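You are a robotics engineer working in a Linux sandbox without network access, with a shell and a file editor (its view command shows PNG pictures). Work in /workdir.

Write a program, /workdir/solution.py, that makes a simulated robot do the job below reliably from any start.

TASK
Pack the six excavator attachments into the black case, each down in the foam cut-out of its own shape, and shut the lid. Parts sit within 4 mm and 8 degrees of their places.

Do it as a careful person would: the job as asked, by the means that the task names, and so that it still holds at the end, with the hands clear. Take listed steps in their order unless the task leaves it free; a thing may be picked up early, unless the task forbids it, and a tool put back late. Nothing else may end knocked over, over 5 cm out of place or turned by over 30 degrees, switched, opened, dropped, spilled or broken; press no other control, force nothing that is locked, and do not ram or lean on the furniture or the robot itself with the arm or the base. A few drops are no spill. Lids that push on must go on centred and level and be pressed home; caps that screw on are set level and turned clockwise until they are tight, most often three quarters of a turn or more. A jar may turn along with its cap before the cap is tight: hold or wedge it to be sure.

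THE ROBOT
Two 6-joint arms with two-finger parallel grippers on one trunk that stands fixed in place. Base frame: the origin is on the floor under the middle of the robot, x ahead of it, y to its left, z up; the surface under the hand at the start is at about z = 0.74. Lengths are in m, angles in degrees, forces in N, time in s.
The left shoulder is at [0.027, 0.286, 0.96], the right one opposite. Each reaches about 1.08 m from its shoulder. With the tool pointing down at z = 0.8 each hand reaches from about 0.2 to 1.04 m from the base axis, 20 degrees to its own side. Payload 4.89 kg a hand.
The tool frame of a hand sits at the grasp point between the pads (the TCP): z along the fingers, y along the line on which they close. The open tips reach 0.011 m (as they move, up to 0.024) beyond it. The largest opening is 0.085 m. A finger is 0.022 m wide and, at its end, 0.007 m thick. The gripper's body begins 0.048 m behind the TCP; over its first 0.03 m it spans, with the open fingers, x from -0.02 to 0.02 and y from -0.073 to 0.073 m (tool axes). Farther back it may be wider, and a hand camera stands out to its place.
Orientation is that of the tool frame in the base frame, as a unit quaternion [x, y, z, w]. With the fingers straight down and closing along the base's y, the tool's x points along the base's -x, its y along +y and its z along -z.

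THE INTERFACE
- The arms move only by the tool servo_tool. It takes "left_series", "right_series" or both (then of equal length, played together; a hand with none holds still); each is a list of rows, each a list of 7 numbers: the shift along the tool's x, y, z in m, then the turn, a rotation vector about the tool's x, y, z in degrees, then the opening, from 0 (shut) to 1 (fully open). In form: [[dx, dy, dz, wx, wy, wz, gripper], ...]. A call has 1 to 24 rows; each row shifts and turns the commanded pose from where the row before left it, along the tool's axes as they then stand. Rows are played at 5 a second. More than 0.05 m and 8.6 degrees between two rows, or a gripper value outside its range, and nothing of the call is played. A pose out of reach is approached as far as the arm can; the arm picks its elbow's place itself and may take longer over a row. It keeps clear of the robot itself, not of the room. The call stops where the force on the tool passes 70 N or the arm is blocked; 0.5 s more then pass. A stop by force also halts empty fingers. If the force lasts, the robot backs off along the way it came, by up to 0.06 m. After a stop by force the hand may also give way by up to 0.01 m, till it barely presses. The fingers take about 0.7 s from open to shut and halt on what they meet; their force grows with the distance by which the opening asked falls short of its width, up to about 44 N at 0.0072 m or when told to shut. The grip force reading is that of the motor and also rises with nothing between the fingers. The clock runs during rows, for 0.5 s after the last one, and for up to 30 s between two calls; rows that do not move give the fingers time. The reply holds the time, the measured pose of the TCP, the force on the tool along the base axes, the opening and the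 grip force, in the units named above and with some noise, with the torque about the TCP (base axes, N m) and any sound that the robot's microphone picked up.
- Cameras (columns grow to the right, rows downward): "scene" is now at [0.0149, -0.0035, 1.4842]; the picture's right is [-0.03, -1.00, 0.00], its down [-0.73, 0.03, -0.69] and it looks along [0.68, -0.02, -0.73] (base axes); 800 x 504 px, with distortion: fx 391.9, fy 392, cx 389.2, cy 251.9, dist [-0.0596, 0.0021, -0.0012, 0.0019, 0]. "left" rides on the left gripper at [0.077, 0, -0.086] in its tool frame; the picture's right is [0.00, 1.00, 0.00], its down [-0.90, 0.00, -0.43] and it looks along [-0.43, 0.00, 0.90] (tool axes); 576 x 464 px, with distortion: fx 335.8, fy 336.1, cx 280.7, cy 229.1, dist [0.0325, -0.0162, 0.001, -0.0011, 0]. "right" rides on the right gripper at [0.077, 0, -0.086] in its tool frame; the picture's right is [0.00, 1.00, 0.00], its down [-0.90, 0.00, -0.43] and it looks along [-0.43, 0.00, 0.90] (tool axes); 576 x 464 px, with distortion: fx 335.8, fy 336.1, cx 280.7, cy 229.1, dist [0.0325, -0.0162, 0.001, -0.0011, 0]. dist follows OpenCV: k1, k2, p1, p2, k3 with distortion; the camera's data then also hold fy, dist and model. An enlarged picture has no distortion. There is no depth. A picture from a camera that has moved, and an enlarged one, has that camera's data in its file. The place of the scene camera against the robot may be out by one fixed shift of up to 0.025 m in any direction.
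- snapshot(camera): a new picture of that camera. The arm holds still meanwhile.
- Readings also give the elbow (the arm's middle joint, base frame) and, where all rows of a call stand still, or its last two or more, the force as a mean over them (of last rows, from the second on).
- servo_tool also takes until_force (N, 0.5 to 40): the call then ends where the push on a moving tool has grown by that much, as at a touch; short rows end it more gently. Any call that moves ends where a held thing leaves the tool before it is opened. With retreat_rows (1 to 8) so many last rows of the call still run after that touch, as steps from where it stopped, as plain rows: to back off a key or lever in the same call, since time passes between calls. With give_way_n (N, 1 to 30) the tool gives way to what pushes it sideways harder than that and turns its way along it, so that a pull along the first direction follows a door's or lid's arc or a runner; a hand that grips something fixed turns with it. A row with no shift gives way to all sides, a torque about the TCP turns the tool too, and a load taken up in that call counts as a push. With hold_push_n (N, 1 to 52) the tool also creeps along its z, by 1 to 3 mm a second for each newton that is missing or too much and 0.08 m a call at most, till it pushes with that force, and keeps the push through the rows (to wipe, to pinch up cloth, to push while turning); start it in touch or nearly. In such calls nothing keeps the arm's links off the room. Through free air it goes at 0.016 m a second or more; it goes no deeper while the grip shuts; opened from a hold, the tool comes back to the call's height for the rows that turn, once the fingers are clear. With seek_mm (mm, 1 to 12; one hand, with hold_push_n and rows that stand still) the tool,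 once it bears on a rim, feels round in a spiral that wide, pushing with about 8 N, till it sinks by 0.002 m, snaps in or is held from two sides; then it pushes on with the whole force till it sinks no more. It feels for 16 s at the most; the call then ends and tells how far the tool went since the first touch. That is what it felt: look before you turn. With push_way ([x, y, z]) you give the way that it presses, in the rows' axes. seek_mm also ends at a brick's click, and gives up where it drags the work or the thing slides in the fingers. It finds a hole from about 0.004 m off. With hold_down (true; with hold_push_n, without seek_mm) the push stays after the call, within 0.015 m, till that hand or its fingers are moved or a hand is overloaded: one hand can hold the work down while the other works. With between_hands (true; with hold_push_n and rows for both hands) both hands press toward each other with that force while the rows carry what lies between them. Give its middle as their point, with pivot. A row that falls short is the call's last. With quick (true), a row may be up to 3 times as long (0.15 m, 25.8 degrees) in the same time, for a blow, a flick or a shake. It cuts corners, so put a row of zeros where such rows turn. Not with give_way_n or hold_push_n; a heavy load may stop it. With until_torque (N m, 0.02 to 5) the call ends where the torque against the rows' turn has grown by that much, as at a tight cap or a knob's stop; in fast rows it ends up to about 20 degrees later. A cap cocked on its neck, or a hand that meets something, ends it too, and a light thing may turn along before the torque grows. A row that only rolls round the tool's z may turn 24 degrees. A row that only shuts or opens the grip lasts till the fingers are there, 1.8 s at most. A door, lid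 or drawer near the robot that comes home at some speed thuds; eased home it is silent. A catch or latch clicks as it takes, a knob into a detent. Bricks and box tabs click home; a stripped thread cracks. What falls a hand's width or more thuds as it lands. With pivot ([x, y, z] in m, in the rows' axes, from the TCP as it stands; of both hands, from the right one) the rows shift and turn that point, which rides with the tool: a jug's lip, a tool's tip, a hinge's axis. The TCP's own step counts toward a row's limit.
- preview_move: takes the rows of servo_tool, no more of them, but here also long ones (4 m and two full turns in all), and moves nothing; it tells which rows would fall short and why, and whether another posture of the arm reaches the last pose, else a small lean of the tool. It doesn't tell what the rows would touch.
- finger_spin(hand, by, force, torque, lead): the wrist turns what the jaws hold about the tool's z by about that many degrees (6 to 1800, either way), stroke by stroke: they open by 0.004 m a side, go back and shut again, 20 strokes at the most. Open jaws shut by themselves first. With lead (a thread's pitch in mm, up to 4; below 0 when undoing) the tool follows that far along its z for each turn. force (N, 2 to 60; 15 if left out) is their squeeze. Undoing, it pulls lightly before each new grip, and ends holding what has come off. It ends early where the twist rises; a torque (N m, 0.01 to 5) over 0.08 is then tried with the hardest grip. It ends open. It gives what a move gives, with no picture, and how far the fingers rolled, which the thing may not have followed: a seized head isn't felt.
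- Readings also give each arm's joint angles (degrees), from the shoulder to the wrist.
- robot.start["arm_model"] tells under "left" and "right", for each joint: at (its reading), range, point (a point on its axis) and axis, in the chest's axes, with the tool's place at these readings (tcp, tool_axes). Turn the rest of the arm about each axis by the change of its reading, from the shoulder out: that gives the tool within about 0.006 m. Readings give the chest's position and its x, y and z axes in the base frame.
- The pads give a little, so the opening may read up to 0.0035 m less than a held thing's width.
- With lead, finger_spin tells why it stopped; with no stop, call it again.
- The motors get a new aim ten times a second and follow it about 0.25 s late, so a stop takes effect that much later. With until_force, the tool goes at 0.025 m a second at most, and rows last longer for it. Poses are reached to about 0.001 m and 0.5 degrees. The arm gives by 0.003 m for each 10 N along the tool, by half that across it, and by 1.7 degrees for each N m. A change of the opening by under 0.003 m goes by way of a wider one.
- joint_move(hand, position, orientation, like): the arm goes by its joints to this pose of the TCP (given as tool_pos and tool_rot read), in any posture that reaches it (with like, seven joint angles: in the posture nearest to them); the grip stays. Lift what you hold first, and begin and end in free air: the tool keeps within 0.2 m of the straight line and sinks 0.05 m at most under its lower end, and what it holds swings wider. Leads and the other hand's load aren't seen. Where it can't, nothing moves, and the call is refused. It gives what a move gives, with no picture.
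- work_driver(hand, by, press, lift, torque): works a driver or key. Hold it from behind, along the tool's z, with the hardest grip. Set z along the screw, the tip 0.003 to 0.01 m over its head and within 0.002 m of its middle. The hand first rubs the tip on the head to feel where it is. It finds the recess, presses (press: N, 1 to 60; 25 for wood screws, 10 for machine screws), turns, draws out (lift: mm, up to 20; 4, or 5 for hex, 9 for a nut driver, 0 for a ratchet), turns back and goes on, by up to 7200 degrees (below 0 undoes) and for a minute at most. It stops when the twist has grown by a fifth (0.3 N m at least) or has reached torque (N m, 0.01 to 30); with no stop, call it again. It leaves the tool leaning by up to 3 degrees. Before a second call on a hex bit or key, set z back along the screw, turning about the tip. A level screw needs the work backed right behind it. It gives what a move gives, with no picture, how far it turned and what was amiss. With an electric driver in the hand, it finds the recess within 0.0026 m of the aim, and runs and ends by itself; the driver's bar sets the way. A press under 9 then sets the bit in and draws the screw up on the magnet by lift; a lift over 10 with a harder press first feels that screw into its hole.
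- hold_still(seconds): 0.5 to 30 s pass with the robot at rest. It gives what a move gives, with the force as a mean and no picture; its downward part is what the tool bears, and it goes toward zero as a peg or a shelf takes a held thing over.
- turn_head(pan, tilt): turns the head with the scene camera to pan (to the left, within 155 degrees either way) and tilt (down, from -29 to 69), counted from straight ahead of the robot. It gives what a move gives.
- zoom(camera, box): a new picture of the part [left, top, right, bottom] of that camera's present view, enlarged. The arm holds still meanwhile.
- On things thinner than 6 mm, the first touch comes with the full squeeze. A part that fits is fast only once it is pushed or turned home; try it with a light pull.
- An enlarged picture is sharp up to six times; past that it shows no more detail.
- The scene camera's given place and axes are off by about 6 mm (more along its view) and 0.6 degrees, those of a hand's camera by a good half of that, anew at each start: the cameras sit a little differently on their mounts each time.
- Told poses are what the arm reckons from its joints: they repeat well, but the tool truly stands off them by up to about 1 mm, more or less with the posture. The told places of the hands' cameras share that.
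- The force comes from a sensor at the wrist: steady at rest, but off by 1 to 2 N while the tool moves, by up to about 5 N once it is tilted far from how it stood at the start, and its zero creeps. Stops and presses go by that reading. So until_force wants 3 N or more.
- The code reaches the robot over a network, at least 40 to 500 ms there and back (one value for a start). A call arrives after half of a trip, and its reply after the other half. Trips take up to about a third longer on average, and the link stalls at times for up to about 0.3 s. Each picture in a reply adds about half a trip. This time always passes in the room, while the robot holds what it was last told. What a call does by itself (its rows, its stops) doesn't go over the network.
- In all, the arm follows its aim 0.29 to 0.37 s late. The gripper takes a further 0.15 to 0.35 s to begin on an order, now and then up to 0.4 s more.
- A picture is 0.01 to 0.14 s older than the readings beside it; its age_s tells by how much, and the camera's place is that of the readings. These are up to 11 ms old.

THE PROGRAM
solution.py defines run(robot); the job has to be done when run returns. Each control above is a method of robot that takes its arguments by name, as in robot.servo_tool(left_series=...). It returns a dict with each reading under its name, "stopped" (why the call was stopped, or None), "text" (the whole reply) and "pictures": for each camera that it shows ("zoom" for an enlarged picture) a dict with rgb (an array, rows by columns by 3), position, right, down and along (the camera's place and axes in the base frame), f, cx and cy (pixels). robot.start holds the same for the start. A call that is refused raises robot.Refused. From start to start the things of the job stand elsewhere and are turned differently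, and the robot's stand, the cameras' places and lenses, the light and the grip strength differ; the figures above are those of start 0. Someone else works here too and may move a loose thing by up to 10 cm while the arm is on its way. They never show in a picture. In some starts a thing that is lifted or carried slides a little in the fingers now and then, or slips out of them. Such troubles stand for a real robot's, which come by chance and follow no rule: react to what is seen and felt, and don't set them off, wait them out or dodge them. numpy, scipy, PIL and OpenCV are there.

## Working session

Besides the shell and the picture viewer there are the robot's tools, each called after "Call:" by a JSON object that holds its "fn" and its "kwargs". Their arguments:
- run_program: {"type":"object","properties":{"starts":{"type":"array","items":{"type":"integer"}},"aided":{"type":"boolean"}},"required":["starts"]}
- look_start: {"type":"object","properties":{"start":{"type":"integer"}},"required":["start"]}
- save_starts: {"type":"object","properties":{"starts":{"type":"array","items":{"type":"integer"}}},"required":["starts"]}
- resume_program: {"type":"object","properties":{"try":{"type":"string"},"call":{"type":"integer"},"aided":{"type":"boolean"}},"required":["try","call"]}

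Start 0 reads:
t: 0.0
left_tool_pos: [0.6274, 0.1402, 1.0607]
left_tool_rot: [0.0, 1.0, 0.0, 0.0]
left_ft_force: [0.0, 0.0, 0.0]
left_moment: [0.0, 0.0, 0.0]
left_opening: 0.0853
left_grip_force: 0.0
left_joint angles: [14.0, 18.0, 0.0, 81.1, 99.0, 90.0, 14.0]
left_elbow: [0.1862, 0.3811, 1.3641]
right_tool_pos: [0.6245, -0.4396, 0.9846]
right_tool_rot: [0.0, 1.0, 0.0, 0.0]
right_ft_force: [0.0, 0.0, 0.0]
right_moment: [0.0, 0.0, 0.0]
right_opening: 0.0853
right_grip_force: 0.1
right_joint angles: [-15.7, 11.7, 0.0, 100.7, 112.4, 90.0, -15.7]
right_elbow: [0.1449, -0.4371, 1.3759]
chest position: [-0.0001, 0.0, 0.9601]
chest axes: [[1.0, 0.0, 0.0], [0.0, 1.0, 0.0], [0.0, 0.0, 1.0]]
head pan, tilt: [-2.0, 46.7]
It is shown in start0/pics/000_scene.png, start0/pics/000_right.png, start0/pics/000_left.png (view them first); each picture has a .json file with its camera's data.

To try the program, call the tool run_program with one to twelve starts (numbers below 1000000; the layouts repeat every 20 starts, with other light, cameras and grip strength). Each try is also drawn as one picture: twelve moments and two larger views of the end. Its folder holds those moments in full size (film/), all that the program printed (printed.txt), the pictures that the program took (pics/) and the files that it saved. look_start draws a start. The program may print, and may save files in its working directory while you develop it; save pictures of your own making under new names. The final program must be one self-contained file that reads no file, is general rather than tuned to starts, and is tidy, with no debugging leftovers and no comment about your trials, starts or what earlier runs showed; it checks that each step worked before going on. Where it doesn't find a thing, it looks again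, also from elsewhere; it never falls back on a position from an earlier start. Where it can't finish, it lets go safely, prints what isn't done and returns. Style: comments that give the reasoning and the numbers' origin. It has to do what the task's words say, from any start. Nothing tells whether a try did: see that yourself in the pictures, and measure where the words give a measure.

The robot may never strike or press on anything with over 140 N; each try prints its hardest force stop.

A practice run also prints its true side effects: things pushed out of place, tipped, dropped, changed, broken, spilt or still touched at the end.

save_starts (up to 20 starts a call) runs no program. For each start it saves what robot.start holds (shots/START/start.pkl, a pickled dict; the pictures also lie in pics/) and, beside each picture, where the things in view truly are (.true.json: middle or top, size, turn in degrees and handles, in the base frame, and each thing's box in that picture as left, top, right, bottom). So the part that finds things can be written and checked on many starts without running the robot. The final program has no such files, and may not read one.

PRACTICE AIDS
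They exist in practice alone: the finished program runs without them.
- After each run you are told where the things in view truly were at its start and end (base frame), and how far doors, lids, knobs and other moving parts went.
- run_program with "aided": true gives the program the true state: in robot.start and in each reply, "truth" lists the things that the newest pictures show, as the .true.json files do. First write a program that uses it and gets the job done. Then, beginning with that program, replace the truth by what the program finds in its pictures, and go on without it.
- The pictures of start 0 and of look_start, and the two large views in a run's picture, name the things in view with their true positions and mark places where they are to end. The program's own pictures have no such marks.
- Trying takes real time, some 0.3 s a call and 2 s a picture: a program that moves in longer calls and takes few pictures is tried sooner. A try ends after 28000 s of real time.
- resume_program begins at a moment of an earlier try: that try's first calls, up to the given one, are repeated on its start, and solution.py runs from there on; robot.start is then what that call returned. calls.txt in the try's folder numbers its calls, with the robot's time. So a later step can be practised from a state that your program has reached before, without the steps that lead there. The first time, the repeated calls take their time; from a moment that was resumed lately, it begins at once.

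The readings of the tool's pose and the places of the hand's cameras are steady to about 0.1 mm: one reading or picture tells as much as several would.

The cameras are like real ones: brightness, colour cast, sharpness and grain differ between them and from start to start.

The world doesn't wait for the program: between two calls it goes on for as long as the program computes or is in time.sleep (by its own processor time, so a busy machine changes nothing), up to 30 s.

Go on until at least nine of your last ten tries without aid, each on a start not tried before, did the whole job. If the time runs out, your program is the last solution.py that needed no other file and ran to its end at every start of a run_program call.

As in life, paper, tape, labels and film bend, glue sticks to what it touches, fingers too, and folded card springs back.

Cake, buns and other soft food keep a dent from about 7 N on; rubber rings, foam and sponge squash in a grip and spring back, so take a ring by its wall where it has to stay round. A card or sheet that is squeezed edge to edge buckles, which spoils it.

```bash
cd /workdir; ls -laR . | head -50; cat start0/pics/*.json; nproc; free -g; python3 -c "import cv2, scipy, numpy; print(cv2.__version__, scipy.__version__, numpy.__version__)"; pip list 2>/dev/null
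```

```text
.:
total 16
drwxr-xr-x  4 agent agent 4096 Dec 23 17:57 .
drwxr-xr-x 22 root  root  4096 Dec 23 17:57 ..
drwxr-xr-x  2 agent agent 4096 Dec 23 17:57 pics
drwxr-xr-x  3 agent agent 4096 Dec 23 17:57 start0

./pics:
total 8
drwxr-xr-x 2 agent agent 4096 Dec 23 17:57 .
drwxr-xr-x 4 agent agent 4096 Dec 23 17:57 ..

./start0:
total 12
drwxr-xr-x 3 agent agent 4096 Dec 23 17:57 .
drwxr-xr-x 4 agent agent 4096 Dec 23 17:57 ..
drwxr-xr-x 2 agent agent 4096 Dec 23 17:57 pics

./start0/pics:
total 1176
drwxr-xr-x 2 agent agent   4096 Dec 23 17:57 .
drwxr-xr-x 3 agent agent   4096 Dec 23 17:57 ..
-rw-r--r-- 1 agent agent    270 Jan  1  1970 000_left.json
-rw-r--r-- 1 agent agent 386734 Jan  1  1970 000_left.png
-rw-r--r-- 1 agent agent    274 Jan  1  1970 000_right.json
-rw-r--r-- 1 agent agent 306880 Jan  1  1970 000_right.png
-rw-r--r-- 1 agent agent    277 Jan  1  1970 000_scene.json
-rw-r--r-- 1 agent agent 483940 Jan  1  1970 000_scene.png
{"position": [0.5499, 0.1395, 1.1472], "right": [0.0002, 1.0, 0.0001], "down": [0.9027, -0.0002, 0.4302], "along": [0.4302, 0.0, -0.9027], "f": 335.8, "cx": 280.7, "cy": 229.1, "fy": 336.1, "dist": [0.0325, -0.0162, 0.001, -0.0011, 0], "model": "radial", "age_s": 0.021}{"position": [0.5473, -0.4403, 1.0712], "right": [-0.0006, 1.0, 0.0002], "down": [0.9026, 0.0004, 0.4304], "along": [0.4304, 0.0005, -0.9026], "f": 335.8, "cx": 280.7, "cy": 229.1, "fy": 336.1, "dist": [0.0325, -0.0162, 0.001, -0.0011, 0], "model": "radial", "age_s": 0.032}{"position": [0.0149, -0.0035, 1.4842], "right": [-0.0349, -0.9994, 0.0], "down": [-0.7279, 0.0255, -0.6853], "along": [0.6848, -0.024, -0.7283], "f": 391.9, "cx": 389.2, "cy": 251.9, "fy": 392.0, "dist": [-0.0596, 0.0021, -0.0012, 0.0019, 0], "model": "radial", "age_s": 0.05}2
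               total        used        free      shared  buff/cache   available
Mem:               3           0           3           0           0           3
Swap:              0           0           0
4.12.0 1.16.1 2.3.5
```

View /workdir/start0/pics/000_scene.png

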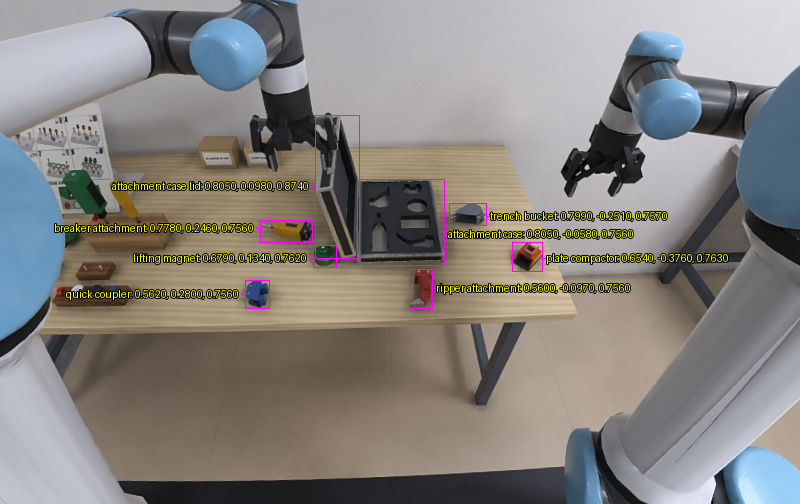

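View /workdir/start0/pics/000_right.png

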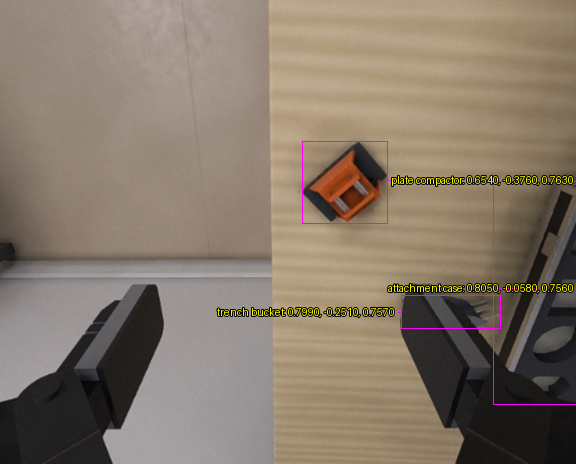

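View /workdir/start0/pics/000_left.png

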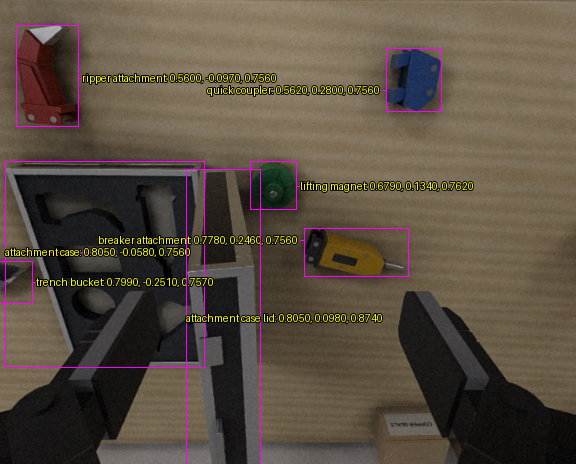

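Call:
{"fn": "save_starts", "kwargs": {"starts": [0,1,2,3,4,5,6,7,8,9,10,11,12,13,14,15,16,17,18,19]}}

```text
shots/0: start.pkl, pics/000_scene.true.json, pics/000_right.true.json, pics/000_left.true.json
shots/1: start.pkl, pics/000_scene.true.json, pics/000_right.true.json, pics/000_left.true.json
shots/2: start.pkl, pics/000_scene.true.json, pics/000_right.true.json, pics/000_left.true.json
shots/3: start.pkl, pics/000_scene.true.json, pics/000_right.true.json, pics/000_left.true.json
shots/4: start.pkl, pics/000_scene.true.json, pics/000_right.true.json, pics/000_left.true.json
shots/5: start.pkl, pics/000_scene.true.json, pics/000_right.true.json, pics/000_left.true.json
shots/6: start.pkl, pics/000_scene.true.json, pics/000_right.true.json, pics/000_left.true.json
shots/7: start.pkl, pics/000_scene.true.json, pics/000_right.true.json, pics/000_left.true.json
shots/8: start.pkl, pics/000_scene.true.json, pics/000_right.true.json, pics/000_left.true.json
shots/9: start.pkl, pics/000_scene.true.json, pics/000_right.true.json, pics/000_left.true.json
shots/10: start.pkl, pics/000_scene.true.json, pics/000_right.true.json, pics/000_left.true.json
shots/11: start.pkl, pics/000_scene.true.json, pics/000_right.true.json, pics/000_left.true.json
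shots/12: start.pkl, pics/000_scene.true.json, pics/000_right.true.json, pics/000_left.true.json
shots/13: start.pkl, pics/000_scene.true.json, pics/000_right.true.json, pics/000_left.true.json
shots/14: start.pkl, pics/000_scene.true.json, pics/000_right.true.json, pics/000_left.true.json
shots/15: start.pkl, pics/000_scene.true.json, pics/000_right.true.json, pics/000_left.true.json
shots/16: start.pkl, pics/000_scene.true.json, pics/000_right.true.json, pics/000_left.true.json
shots/17: start.pkl, pics/000_scene.true.json, pics/000_right.true.json, pics/000_left.true.json
shots/18: start.pkl, pics/000_scene.true.json, pics/000_right.true.json, pics/000_left.true.json
shots/19: start.pkl, pics/000_scene.true.json, pics/000_right.true.json, pics/000_left.true.json
```

```bash
cd /workdir; ls -R shots/0; cat shots/0/pics/000_scene.true.json; echo; cat shots/0/pics/000_left.true.json; echo; python3 -c "
import pickle
s=pickle.load(open('shots/0/start.pkl','rb'))
for k,v in s.items():
    if k=='pictures':
        for c,p in v.items(): print(c,{a:(b if a!='rgb' else b.shape) for a,b in p.items()})
    else: print(k,repr(v))
"
```

```text
shots/0:
pics
start.pkl

shots/0/pics:
000_left.json
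000_left.png
000_left.true.json
000_right.json
000_right.png
000_right.true.json
000_scene.json
000_scene.png
000_scene.true.json
{"time_s": 0.0, "things": [{"name": "attachment case", "centre": [0.805, -0.058, 0.756], "size": [0.3, 0.21, 0.032], "yaw": 0.0, "tilt": 0, "foot_top_z": [0.74, 0.772], "box": [357, 179, 444, 265]}, {"name": "breaker attachment", "centre": [0.778, 0.246, 0.756], "size": [0.14, 0.044, 0.032], "yaw": 75.0, "tilt": 0, "foot_top_z": [0.74, 0.772], "box": [260, 220, 312, 242]}, {"name": "trench bucket", "centre": [0.799, -0.251, 0.757], "size": [0.089, 0.058, 0.034], "yaw": 126.0, "tilt": 0, "foot_top_z": [0.74, 0.774], "box": [449, 203, 486, 225]}, {"name": "ripper attachment", "centre": [0.56, -0.097, 0.756], "size": [0.094, 0.05, 0.033], "yaw": 175.0, "tilt": 0, "foot_top_z": [0.74, 0.773], "box": [409, 269, 432, 308]}, {"name": "plate compactor", "centre": [0.654, -0.376, 0.763], "size": [0.074, 0.046, 0.046], "yaw": 134.0, "tilt": 0, "foot_top_z": [0.74, 0.786], "box": [512, 242, 542, 271]}, {"name": "lifting magnet", "centre": [0.679, 0.134, 0.762], "size": [0.054, 0.054, 0.044], "yaw": 49.0, "tilt": 0, "foot_top_z": [0.74, 0.784], "box": [313, 245, 336, 267]}, {"name": "quick coupler", "centre": [0.562, 0.28, 0.756], "size": [0.058, 0.042, 0.032], "yaw": 0.0, "tilt": 0, "foot_top_z": [0.74, 0.772], "box": [245, 280, 269, 308]}, {"name": "attachment case lid", "centre": [0.805, 0.098, 0.874], "handles": [[0.805, 0.098, 0.988]], "moves": "turns", "axis": [-1.0, 0.0, 0.0], "pivot": [0.805, 0.05, 0.772], "now": 100.0, "shut_open": [0.0, 100.0], "box": [315, 115, 359, 258]}]}
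{"time_s": 0.0, "things": [{"name": "attachment case", "centre": [0.805, -0.058, 0.756], "size": [0.3, 0.21, 0.032], "yaw": 0.0, "tilt": 0, "foot_top_z": [0.74, 0.772], "box": [5, 161, 204, 367]}, {"name": "breaker attachment", "centre": [0.778, 0.246, 0.756], "size": [0.14, 0.044, 0.032], "yaw": 75.0, "tilt": 0, "foot_top_z": [0.74, 0.772], "box": [304, 228, 408, 276]}, {"name": "trench bucket", "centre": [0.799, -0.251, 0.757], "size": [0.089, 0.058, 0.034], "yaw": 126.0, "tilt": 0, "foot_top_z": [0.74, 0.774], "box": [-19, 261, 32, 303]}, {"name": "ripper attachment", "centre": [0.56, -0.097, 0.756], "size": [0.094, 0.05, 0.033], "yaw": 175.0, "tilt": 0, "foot_top_z": [0.74, 0.773], "box": [16, 25, 78, 126]}, {"name": "plate compactor", "centre": [0.654, -0.376, 0.763], "size": [0.074, 0.046, 0.046], "yaw": 134.0, "tilt": 0, "foot_top_z": [0.74, 0.786]}, {"name": "lifting magnet", "centre": [0.679, 0.134, 0.762], "size": [0.054, 0.054, 0.044], "yaw": 49.0, "tilt": 0, "foot_top_z": [0.74, 0.784], "box": [250, 161, 296, 209]}, {"name": "quick coupler", "centre": [0.562, 0.28, 0.756], "size": [0.058, 0.042, 0.032], "yaw": 0.0, "tilt": 0, "foot_top_z": [0.74, 0.772], "box": [386, 48, 441, 111]}, {"name": "attachment case lid", "centre": [0.805, 0.098, 0.874], "handles": [[0.805, 0.098, 0.988]], "moves": "turns", "axis": [-1.0, 0.0, 0.0], "pivot": [0.805, 0.05, 0.772], "now": 100.0, "shut_open": [0.0, 100.0], "box": [186, 169, 260, 468]}]}
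stopped None
text 't: 0.0\nleft_tool_pos: [0.6274, 0.1402, 1.0607]\nleft_tool_rot: [0.0, 1.0, 0.0, 0.0]\nleft_ft_force: [0.0, 0.0, 0.0]\nleft_moment: [0.0, 0.0, 0.0]\nleft_opening: 0.0853\nleft_grip_force: 0.0\nleft_joint angles: [14.0, 18.0, 0.0, 81.1, 99.0, 90.0, 14.0]\nleft_elbow: [0.1862, 0.3811, 1.3641]\nright_tool_pos: [0.6245, -0.4396, 0.9846]\nright_tool_rot: [0.0, 1.0, 0.0, 0.0]\nright_ft_force: [0.0, 0.0, 0.0]\nright_moment: [0.0, 0.0, 0.0]\nright_opening: 0.0853\nright_grip_force: 0.1\nright_joint angles: [-15.7, 11.7, 0.0, 100.7, 112.4, 90.0, -15.7]\nright_elbow: [0.1449, -0.4371, 1.3759]\nchest position: [-0.0001, 0.0, 0.9601]\nchest axes: [[1.0, 0.0, 0.0], [0.0, 1.0, 0.0], [0.0, 0.0, 1.0]]\nhead pan, tilt: [-2.0, 46.7]'
t 0.0
left_tool_pos [0.6274, 0.1402, 1.0607]
left_tool_rot [0.0, 1.0, 0.0, 0.0]
left_ft_force [0.0, 0.0, 0.0]
left_moment [0.0, 0.0, 0.0]
left_opening 0.0853
left_grip_force 0.0
left_joint angles [14.0, 18.0, 0.0, 81.1, 99.0, 90.0, 14.0]
left_elbow [0.1862, 0.3811, 1.3641]
right_tool_pos [0.6245, -0.4396, 0.9846]
right_tool_rot [0.0, 1.0, 0.0, 0.0]
right_ft_force [0.0, 0.0, 0.0]
right_moment [0.0, 0.0, 0.0]
right_opening 0.0853
right_grip_force 0.1
right_joint angles [-15.7, 11.7, 0.0, 100.7, 112.4, 90.0, -15.7]
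right_elbow [0.1449, -0.4371, 1.3759]
chest position [-0.0001, 0.0, 0.9601]
chest axes [[1.0, 0.0, 0.0], [0.0, 1.0, 0.0], [0.0, 0.0, 1.0]]
head pan, tilt [-2.0, 46.7]
scene {'position': array([ 0.0149, -0.0035,  1.4842]), 'right': array([-0.0349, -0.9994,  0.    ]), 'down': array([-0.7279,  0.0255, -0.6853]), 'along': array([ 0.6848, -0.024 , -0.7283]), 'f': 391.9, 'cx': 389.2, 'cy': 251.9, 'fy': 392.0, 'dist': array([-0.0596,  0.0021, -0.0012,  0.0019,  0.    ]), 'model': 'radial', 'age_s': 0.05, 'rgb': (504, 800, 3)}
right {'position': array([ 0.5473, -0.4403,  1.0712]), 'right': array([-6.e-04,  1.e+00,  2.e-04]), 'down': array([9.026e-01, 4.000e-04, 4.304e-01]), 'along': array([ 4.304e-01,  5.000e-04, -9.026e-01]), 'f': 335.8, 'cx': 280.7, 'cy': 229.1, 'fy': 336.1, 'dist': array([ 0.0325, -0.0162,  0.001 , -0.0011,  0.    ]), 'model': 'radial', 'age_s': 0.032, 'rgb': (464, 576, 3)}
left {'position': array([0.5499, 0.1395, 1.1472]), 'right': array([2.e-04, 1.e+00, 1.e-04]), 'down': array([ 9.027e-01, -2.000e-04,  4.302e-01]), 'along': array([ 0.4302,  0.    , -0.9027]), 'f': 335.8, 'cx': 280.7, 'cy': 229.1, 'fy': 336.1, 'dist': array([ 0.0325, -0.0162,  0.001 , -0.0011,  0.    ]), 'model': 'radial', 'age_s': 0.021, 'rgb': (464, 576, 3)}
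arm_model {'left': {'at': [14.02, 17.97, 0.0, 81.05, 99.03, 89.98, 13.99], 'range': [[-170.0, 170.0], [-95.0, 112.0], [0.0, 0.0], [2.0, 164.0], [-66.0, 273.0], [-170.0, 170.0], [-175.0, 175.0]], 'point': [[0.06, 0.42, 0.0], [0.0266, 0.2861, 0.0], [0.0266, 0.2861, 0.0], [0.1855, 0.3814, 0.4043], [0.5612, 0.2877, 0.3428], [0.5304, 0.1645, 0.3428], [0.6274, 0.1402, 0.2428]], 'axis': [[0.0, 0.0, -1.0], [0.2422, 0.9702, 0.0], [0.0, 0.0, 0.0], [0.2422, 0.9702, 0.0], [-0.2422, -0.9702, 0.0], [0.9702, -0.2422, 0.0], [0.0001, 0.0003, 1.0]], 'slides': [False, False, False, False, False, False, False], 'tcp': [0.6274, 0.1402, 0.1007], 'tool_axes': [[-1.0, 0.0005, 0.0001], [0.0005, 1.0, -0.0003], [-0.0001, -0.0003, -1.0]]}, 'right': {'at': [-15.71, 11.72, 0.0, 100.68, 112.42, 90.0, -15.71], 'range': [[-170.0, 170.0], [-95.0, 112.0], [0.0, 0.0], [2.0, 164.0], [-66.0, 273.0], [-170.0, 170.0], [-175.0, 175.0]], 'point': [[0.06, -0.42, 0.0], [0.0974, -0.2872, 0.0], [0.0974, -0.2872, 0.0], [0.145, -0.4366, 0.4161], [0.4939, -0.5348, 0.2667], [0.5283, -0.4125, 0.2667], [0.6246, -0.4396, 0.1668]], 'axis': [[0.0, 0.0, 1.0], [0.2707, 0.9627, 0.0], [0.0, 0.0, 0.0], [0.2707, 0.9627, 0.0], [-0.2707, -0.9627, 0.0], [-0.9627, 0.2707, -0.0003], [0.0003, -0.0001, -1.0]], 'slides': [False, False, False, False, False, False, False], 'tcp': [0.6246, -0.4396, 0.0247], 'tool_axes': [[-1.0, -0.0001, -0.0003], [-0.0001, 1.0, -0.0001], [0.0003, -0.0001, -1.0]]}}
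```

```bash
cd /workdir; mkdir -p tmp; python3 -c "
import cv2,numpy as np
for b in range(0,20,4):
    ims=[cv2.imread(f'shots/{i}/pics/000_scene.png') for i in range(b,b+4)]
    for i,im in enumerate(ims): cv2.putText(im,str(b+i),(10,30),0,1,(0,0,255),2)
    cv2.imwrite(f'tmp/m{b}.png',np.vstack([np.hstack(ims[:2]),np.hstack(ims[2:])]))
"
```

```text
(no output)
```

View /workdir/tmp/m0.png

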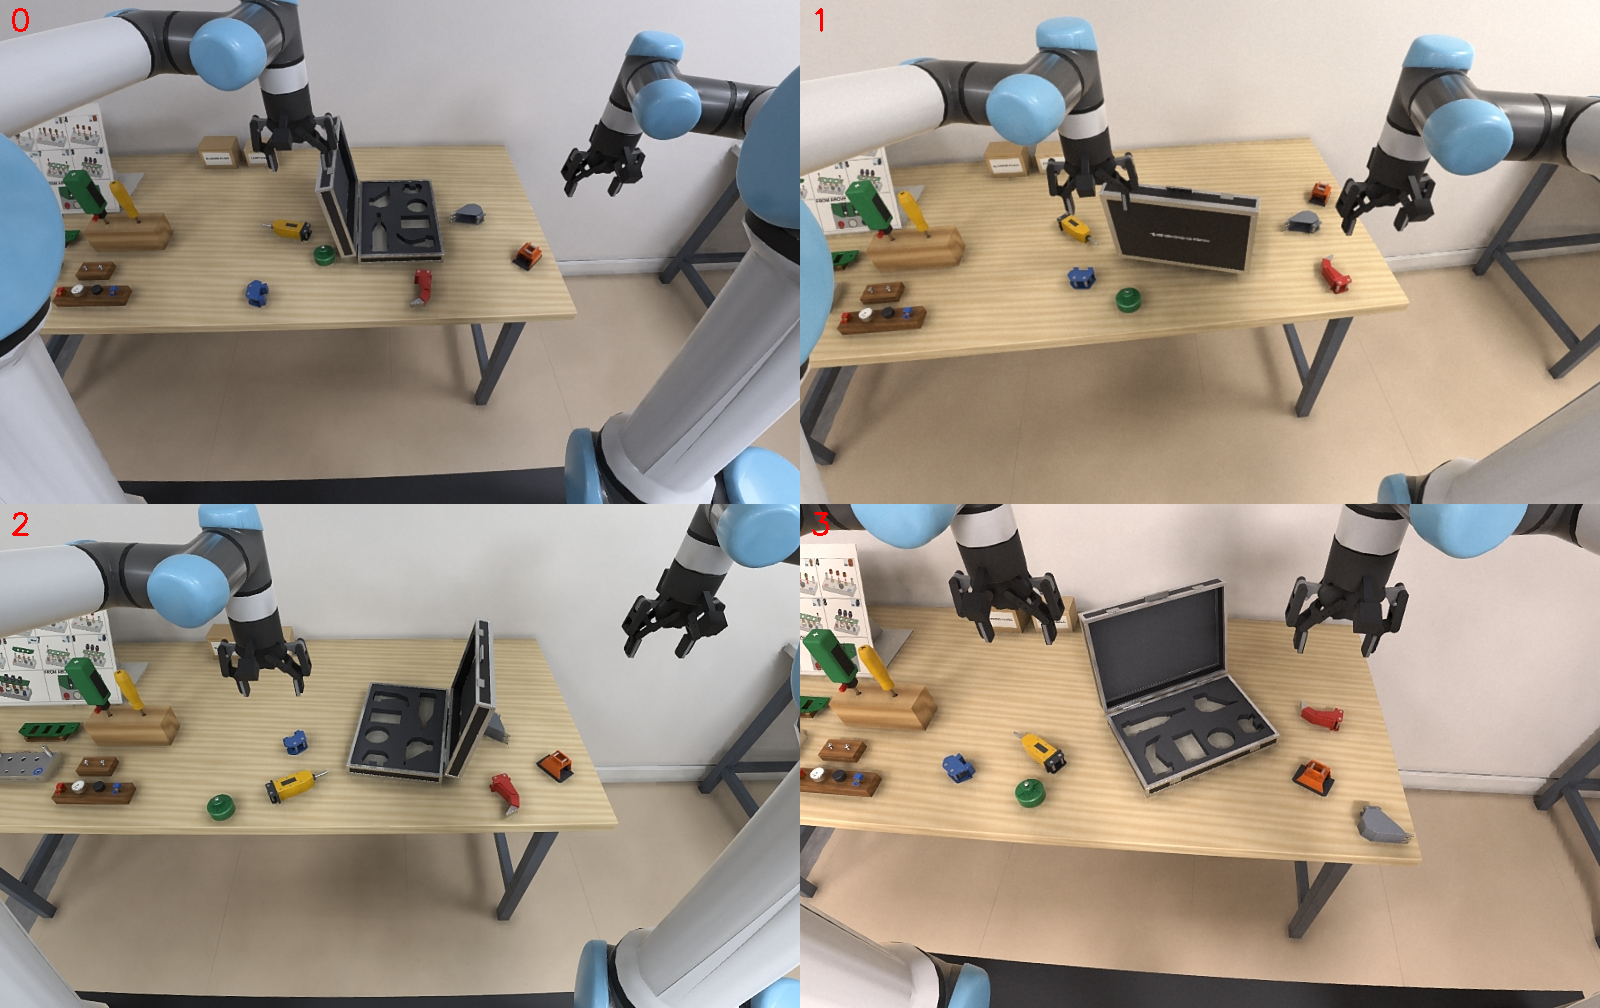

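View /workdir/tmp/m4.png

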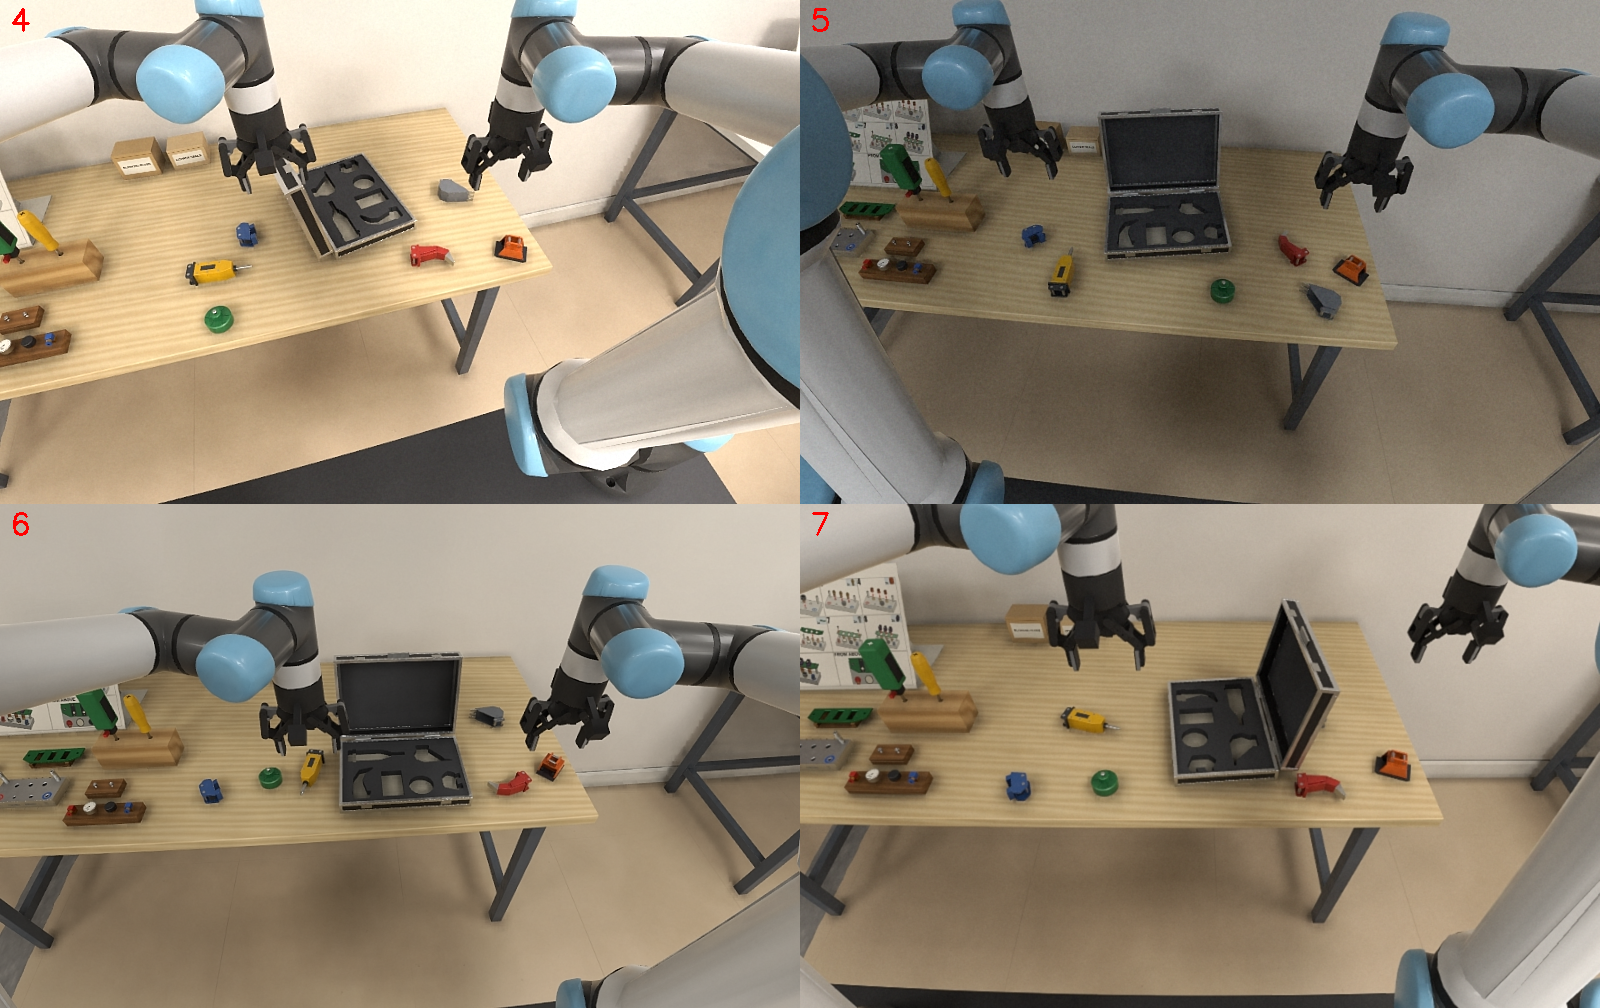

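```bash
cd /workdir; python3 -c "
import json,pickle,numpy as np
for i in range(20):
    d={}
    for c in ['scene','left','right']:
        for t in json.load(open(f'shots/{i}/pics/000_{c}.true.json'))['things']: d[t['name']]=t
    s=pickle.load(open(f'shots/{i}/start.pkl','rb'))
    print(i,s['left_tool_pos'],s['right_tool_pos'],s['head pan, tilt'],s['chest position'])
    for n,t in d.items():
        if 'lid' in n: print('   ',n,t['centre'],t['handles'],t['axis'],t['pivot'],t['now'])
        elif 'case' in n: print('   ',n,t['centre'],t['size'],t['yaw'],t['foot_top_z'])
    print('    ',' | '.join(f\"{n[:5]} {t['centre'][0]},{t['centre'][1]} {t['yaw']:.0f} {t['tilt']}\" for n,t in d.items() if 'case' not in n))
    if i==0: sz={n:t.get('size') for n,t in d.items()}
    for n,t in d.items():
        if t.get('size')!=sz.get(n): print('    DIFF',n,t.get('size'))
"
```

```text
0 [0.6274, 0.1402, 1.0607] [0.6245, -0.4396, 0.9846] [-2.0, 46.7] [-0.0001, 0.0, 0.9601]
    attachment case [0.805, -0.058, 0.756] [0.3, 0.21, 0.032] 0.0 [0.74, 0.772]
    attachment case lid [0.805, 0.098, 0.874] [[0.805, 0.098, 0.988]] [-1.0, 0.0, 0.0] [0.805, 0.05, 0.772] 100.0
     break 0.778,0.246 75 0 | trenc 0.799,-0.251 126 0 | rippe 0.56,-0.097 175 0 | plate 0.654,-0.376 134 0 | lifti 0.679,0.134 49 0 | quick 0.562,0.28 0 0
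1 [0.6324, 0.0826, 0.9999] [0.5259, -0.3777, 0.9943] [-6.6, 45.0] [0.0001, 0.0, 0.9601]
    attachment case [0.825, -0.111, 0.756] [0.3, 0.21, 0.032] 72.0 [0.74, 0.772]
    attachment case lid [0.677, -0.064, 0.874] [[0.676, -0.064, 0.988]] [-0.3, -0.95, 0.0] [0.722, -0.079, 0.772] 100.0
     break 0.843,0.172 -138 0 | trenc 0.795,-0.383 121 0 | rippe 0.633,-0.405 12 0 | plate 0.916,-0.471 -34 0 | lifti 0.615,0.056 -145 0 | quick 0.688,0.159 82 0
2 [0.6006, 0.1827, 1.0088] [0.6237, -0.4825, 1.0714] [-0.9, 47.5] [-0.0001, -0.0, 0.9599]
    attachment case [0.761, -0.056, 0.756] [0.3, 0.21, 0.032] 171.0 [0.74, 0.772]
    attachment case lid [0.737, -0.21, 0.874] [[0.737, -0.21, 0.988]] [0.99, -0.16, 0.0] [0.744, -0.163, 0.772] 100.0
     break 0.594,0.173 -63 0 | trenc 0.766,-0.291 -126 0 | rippe 0.552,-0.269 -163 0 | plate 0.638,-0.402 35 0 | lifti 0.532,0.331 0 0 | quick 0.716,0.197 134 0 | cross 0.76,0.564 -90 1
    DIFF cross screwdriver [0.032, 0.028, 0.19]
3 [0.5459, 0.2831, 1.0655] [0.535, -0.168, 1.0819] [4.1, 50.9] [-0.0002, 0.0001, 0.96]
    attachment case [0.655, 0.03, 0.756] [0.3, 0.21, 0.032] -59.0 [0.74, 0.772]
    attachment case lid [0.788, 0.109, 0.874] [[0.789, 0.109, 0.988]] [-0.51, 0.86, 0.0] [0.748, 0.085, 0.772] 100.0
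     break 0.583,0.345 56 0 | trenc 0.451,-0.335 -92 0 | rippe 0.722,-0.249 75 0 | plate 0.55,-0.218 60 0 | lifti 0.475,0.327 -101 0 | quick 0.52,0.488 54 0 | cross 0.66,0.664 -90 1
    DIFF cross screwdriver [0.032, 0.028, 0.19]
4 [0.5606, 0.008, 1.0186] [0.4758, -0.3698, 1.0087] [-15.8, 50.3] [-0.0002, -0.0001, 0.96]
    attachment case [0.758, -0.147, 0.756] [0.3, 0.21, 0.032] 12.0 [0.74, 0.772]
    attachment case lid [0.725, 0.005, 0.874] [[0.725, 0.006, 0.988]] [-0.98, -0.21, 0.0] [0.735, -0.041, 0.772] 100.0
     break 0.617,0.181 -95 0 | trenc 0.727,-0.418 -102 0 | rippe 0.529,-0.285 -102 0 | plate 0.504,-0.472 -121 0 | lifti 0.491,0.186 -37 0 | quick 0.71,0.117 2 0
5 [0.6471, 0.3611, 1.0013] [0.5917, -0.2395, 1.016] [4.4, 46.8] [0.0, 0.0, 0.96]
    attachment case [0.786, 0.117, 0.756] [0.3, 0.21, 0.032] -80.0 [0.74, 0.772]
    attachment case lid [0.939, 0.144, 0.874] [[0.94, 0.144, 0.988]] [-0.17, 0.99, 0.0] [0.892, 0.135, 0.772] 100.0Traceback (most recent call last):
  File "<string>", line 12, in <module>
    print('    ',' | '.join(f"{n[:5]} {t['centre'][0]},{t['centre'][1]} {t['yaw']:.0f} {t['tilt']}" for n,t in d.items() if 'case' not in n))
                 ~~~~~~~~~~^^^^^^^^^^^^^^^^^^^^^^^^^^^^^^^^^^^^^^^^^^^^^^^^^^^^^^^^^^^^^^^^^^^^^^^^^^^^^^^^^^^^^^^^^^^^^^^^^^^^^^^^^^^^^^^^^
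  File "<string>", line 12, in <genexpr>
    print('    ',' | '.join(f"{n[:5]} {t['centre'][0]},{t['centre'][1]} {t['yaw']:.0f} {t['tilt']}" for n,t in d.items() if 'case' not in n))
                                                                         ~^^^^^^^
KeyError: 'yaw'
```

```bash
cd /workdir; python3 -c "
import json,pickle,numpy as np
six=['break','trenc','rippe','plate','lifti','quick']
for i in range(20):
    d={}
    for c in ['scene','left','right']:
        for t in json.load(open(f'shots/{i}/pics/000_{c}.true.json'))['things']: d[t['name']]=t
    s=pickle.load(open(f'shots/{i}/start.pkl','rb'))
    c=d['attachment case']; l=d['attachment case lid']
    print(i,'L',s['left_tool_pos'],'R',s['right_tool_pos'],s['head pan, tilt'],'case',c['centre'],c['yaw'],c['foot_top_z'],l['now'])
    print('    ',' | '.join(f\"{n[:5]} {t['centre'][0]},{t['centre'][1]} {t.get('yaw')}\" for n,t in d.items() if 'case' not in n and n[:5] in six), [ (n,t['centre']) for n,t in d.items() if 'case' not in n and n[:5] not in six])
    if i==0: sz={n:t.get('size') for n,t in d.items()}
    for n,t in d.items():
        if n in sz and t.get('size')!=sz.get(n): print('    DIFF',n,t.get('size'))
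"; python3 -c "
import cv2,numpy as np
ims=[cv2.resize(cv2.imread(f'/workdir/shots/{i}/pics/000_scene.png')[40:400,100:700],None,fx=0.85,fy=0.85,interpolation=cv2.INTER_AREA) for i in range(8,20)]
for i,im in enumerate(ims): cv2.putText(im,str(8+i),(10,30),0,1,(0,0,255),2)
cv2.imwrite('/workdir/tmp/m8.png',np.vstack([np.hstack(ims[k:k+3]) for k in range(0,12,3)]))
"
```

```text
0 L [0.6274, 0.1402, 1.0607] R [0.6245, -0.4396, 0.9846] [-2.0, 46.7] case [0.805, -0.058, 0.756] 0.0 [0.74, 0.772] 100.0
     break 0.778,0.246 75.0 | trenc 0.799,-0.251 126.0 | rippe 0.56,-0.097 175.0 | plate 0.654,-0.376 134.0 | lifti 0.679,0.134 49.0 | quick 0.562,0.28 0.0 []
1 L [0.6324, 0.0826, 0.9999] R [0.5259, -0.3777, 0.9943] [-6.6, 45.0] case [0.825, -0.111, 0.756] 72.0 [0.74, 0.772] 100.0
     break 0.843,0.172 -138.0 | trenc 0.795,-0.383 121.0 | rippe 0.633,-0.405 12.0 | plate 0.916,-0.471 -34.0 | lifti 0.615,0.056 -145.0 | quick 0.688,0.159 82.0 []
2 L [0.6006, 0.1827, 1.0088] R [0.6237, -0.4825, 1.0714] [-0.9, 47.5] case [0.761, -0.056, 0.756] 171.0 [0.74, 0.772] 100.0
     break 0.594,0.173 -63.0 | trenc 0.766,-0.291 -126.0 | rippe 0.552,-0.269 -163.0 | plate 0.638,-0.402 35.0 | lifti 0.532,0.331 0.0 | quick 0.716,0.197 134.0 [('cross screwdriver', [0.76, 0.564, 0.841])]
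3 L [0.5459, 0.2831, 1.0655] R [0.535, -0.168, 1.0819] [4.1, 50.9] case [0.655, 0.03, 0.756] -59.0 [0.74, 0.772] 100.0
     break 0.583,0.345 56.0 | trenc 0.451,-0.335 -92.0 | rippe 0.722,-0.249 75.0 | plate 0.55,-0.218 60.0 | lifti 0.475,0.327 -101.0 | quick 0.52,0.488 54.0 [('cross screwdriver', [0.66, 0.664, 0.841])]
4 L [0.5606, 0.008, 1.0186] R [0.4758, -0.3698, 1.0087] [-15.8, 50.3] case [0.758, -0.147, 0.756] 12.0 [0.74, 0.772] 100.0
     break 0.617,0.181 -95.0 | trenc 0.727,-0.418 -102.0 | rippe 0.529,-0.285 -102.0 | plate 0.504,-0.472 -121.0 | lifti 0.491,0.186 -37.0 | quick 0.71,0.117 2.0 []
5 L [0.6471, 0.3611, 1.0013] R [0.5917, -0.2395, 1.016] [4.4, 46.8] case [0.786, 0.117, 0.756] -80.0 [0.74, 0.772] 100.0
     break 0.612,0.33 2.0 | trenc 0.57,-0.241 73.0 | rippe 0.733,-0.197 36.0 | plate 0.672,-0.332 -129.0 | lifti 0.585,-0.033 -25.0 | quick 0.711,0.441 -51.0 [('cross screwdriver', [0.76, 0.664, 0.841]), ('blue elbow', [0.565, 0.664, 0.766]), ('electric cross screwdriver', [0.759, 0.748, 0.899]), ('relief valve', [0.57, 0.706, 0.767]), ('tool block', [0.76, 0.705, 0.775]), ('way bar (green end pushed in: it drives in; red: o', [0.754, 0.748, 0.848])]
6 L [0.5548, 0.0796, 0.9865] R [0.5222, -0.3583, 0.9986] [-5.3, 44.4] case [0.699, -0.108, 0.756] -90.0 [0.74, 0.772] 100.0
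     break 0.71,0.116 167.0 | trenc 0.886,-0.372 97.0 | rippe 0.639,-0.36 109.0 | plate 0.689,-0.484 136.0 | lifti 0.705,0.21 28.0 | quick 0.669,0.346 24.0 []
7 L [0.5473, 0.1206, 1.0714] R [0.649, -0.4415, 1.0105] [0.4, 48.3] case [0.729, -0.063, 0.756] -175.0 [0.74, 0.772] 100.0
     break 0.743,0.222 -107.0 | trenc 0.732,-0.279 174.0 | rippe 0.556,-0.262 -92.0 | plate 0.615,-0.431 70.0 | lifti 0.571,0.172 94.0 | quick 0.559,0.347 -162.0 []
8 L [0.5442, 0.2627, 1.0822] R [0.6642, -0.2662, 1.01] [5.0, 47.5] case [0.72, 0.071, 0.756] 169.0 [0.74, 0.772] 100.0
     break 0.754,0.314 -42.0 | trenc 0.72,-0.167 146.0 | rippe 0.678,-0.292 -163.0 | plate 0.554,-0.291 23.0 | lifti 0.608,0.33 123.0 | quick 0.55,0.466 178.0 []
9 L [0.5584, 0.4133, 1.0331] R [0.549, -0.1149, 0.9916] [6.9, 46.6] case [0.699, 0.153, 0.756] -64.0 [0.74, 0.772] 100.0
     break 0.79,0.469 -67.0 | trenc 0.686,-0.097 -84.0 | rippe 0.59,-0.112 -100.0 | plate 0.651,-0.256 -77.0 | lifti 0.63,0.403 79.0 | quick 0.645,0.506 69.0 [('cross screwdriver', [0.76, 0.714, 0.841]), ('blue elbow', [0.565, 0.714, 0.766]), ('relief valve', [0.57, 0.756, 0.767])]
10 L [0.5462, 0.3062, 1.065] R [0.5286, -0.185, 1.0813] [1.1, 47.3] case [0.767, 0.104, 0.756] -20.0 [0.74, 0.772] 100.0
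     break 0.767,0.409 111.0 | trenc 0.721,-0.258 58.0 | rippe 0.546,-0.269 158.0 | plate 0.614,-0.18 171.0 | lifti 0.535,0.183 167.0 | quick 0.616,0.373 29.0 [('cross screwdriver', [0.76, 0.614, 0.841]), ('blue elbow', [0.565, 0.614, 0.766])]
11 L [0.6857, 0.2623, 1.0042] R [0.6373, -0.2088, 1.037] [12.4, 49.4] case [0.717, 0.081, 0.756] -25.0 [0.74, 0.772] 100.0
     break 0.506,0.362 78.0 | trenc 0.685,-0.16 68.0 | rippe 0.558,-0.153 35.0 | plate 0.788,-0.208 82.0 | lifti 0.69,0.442 11.0 | quick 0.592,0.415 114.0 []
12 L [0.6359, 0.2863, 0.9888] R [0.6087, -0.2333, 0.997] [3.2, 46.2] case [0.741, 0.119, 0.756] -92.0 [0.74, 0.772] 100.0
     break 0.782,0.381 -80.0 | trenc 0.815,-0.152 -81.0 | rippe 0.609,-0.137 -59.0 | plate 0.759,-0.284 97.0 | lifti 0.595,0.34 47.0 | quick 0.689,0.397 -124.0 []
13 L [0.5513, 0.0975, 1.0718] R [0.5148, -0.3123, 1.0807] [-0.1, 47.1] case [0.705, -0.038, 0.756] -107.0 [0.74, 0.772] 100.0
     break 0.766,0.25 64.0 | trenc 0.644,-0.288 0.0 | rippe 0.777,-0.301 -45.0 | plate 0.724,-0.394 -2.0 | lifti 0.737,0.409 111.0 | quick 0.615,0.255 94.0 []
14 L [0.5704, 0.233, 1.0657] R [0.6356, -0.3136, 1.0494] [-4.2, 48.3] case [0.673, 0.03, 0.756] -82.0 [0.74, 0.772] 100.0
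     break 0.774,0.258 5.0 | trenc 0.588,-0.241 -179.0 | rippe 0.574,-0.358 74.0 | plate 0.729,-0.226 100.0 | lifti 0.652,0.275 16.0 | quick 0.63,0.379 140.0 []
15 L [0.5337, 0.1709, 0.9928] R [0.5682, -0.2176, 1.0663] [-5.2, 47.0] case [0.677, 0.066, 0.756] -91.0 [0.74, 0.772] 100.0
     break 0.915,0.241 79.0 | trenc 0.832,-0.159 74.0 | rippe 0.616,-0.203 -12.0 | plate 0.669,-0.322 -39.0 | lifti 0.592,0.275 -24.0 | quick 0.775,0.272 -116.0 []
16 L [0.5346, 0.1694, 1.0404] R [0.5544, -0.3035, 1.0026] [-9.6, 40.9] case [0.698, -0.05, 0.756] -90.0 [0.74, 0.772] 100.0
     break 0.933,0.125 37.0 | trenc 0.825,-0.274 -98.0 | rippe 0.617,-0.311 -83.0 | plate 0.677,-0.424 52.0 | lifti 0.756,0.168 46.0 | quick 0.654,0.424 -135.0 []
17 L [0.5748, 0.264, 1.0094] R [0.6677, -0.3338, 1.0204] [7.3, 47.4] case [0.698, 0.05, 0.756] -103.0 [0.74, 0.772] 100.0
     break 0.643,0.361 -175.0 | trenc 0.773,-0.186 -147.0 | rippe 0.609,-0.266 -145.0 | plate 0.78,-0.335 167.0 | lifti 0.627,0.281 -105.0 | quick 0.61,0.45 -80.0 []
18 L [0.5522, 0.0955, 1.0802] R [0.6377, -0.4153, 1.0005] [-6.0, 49.6] case [0.642, -0.082, 0.756] -7.0 [0.74, 0.772] 100.0
     break 0.711,0.181 -160.0 | trenc 0.658,-0.334 54.0 | rippe 0.518,-0.272 -162.0 | plate 0.516,-0.456 -105.0 | lifti 0.543,0.132 -66.0 | quick 0.571,0.256 26.0 []
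19 L [0.5579, 0.2234, 1.0783] R [0.6428, -0.3021, 1.0655] [3.0, 51.7] case [0.639, 0.001, 0.756] 16.0 [0.74, 0.772] 100.0
     break 0.579,0.236 -38.0 | trenc 0.66,-0.251 85.0 | rippe 0.478,-0.266 154.0 | plate 0.514,-0.366 103.0 | lifti 0.451,0.218 -167.0 | quick 0.454,0.31 -162.0 []
```

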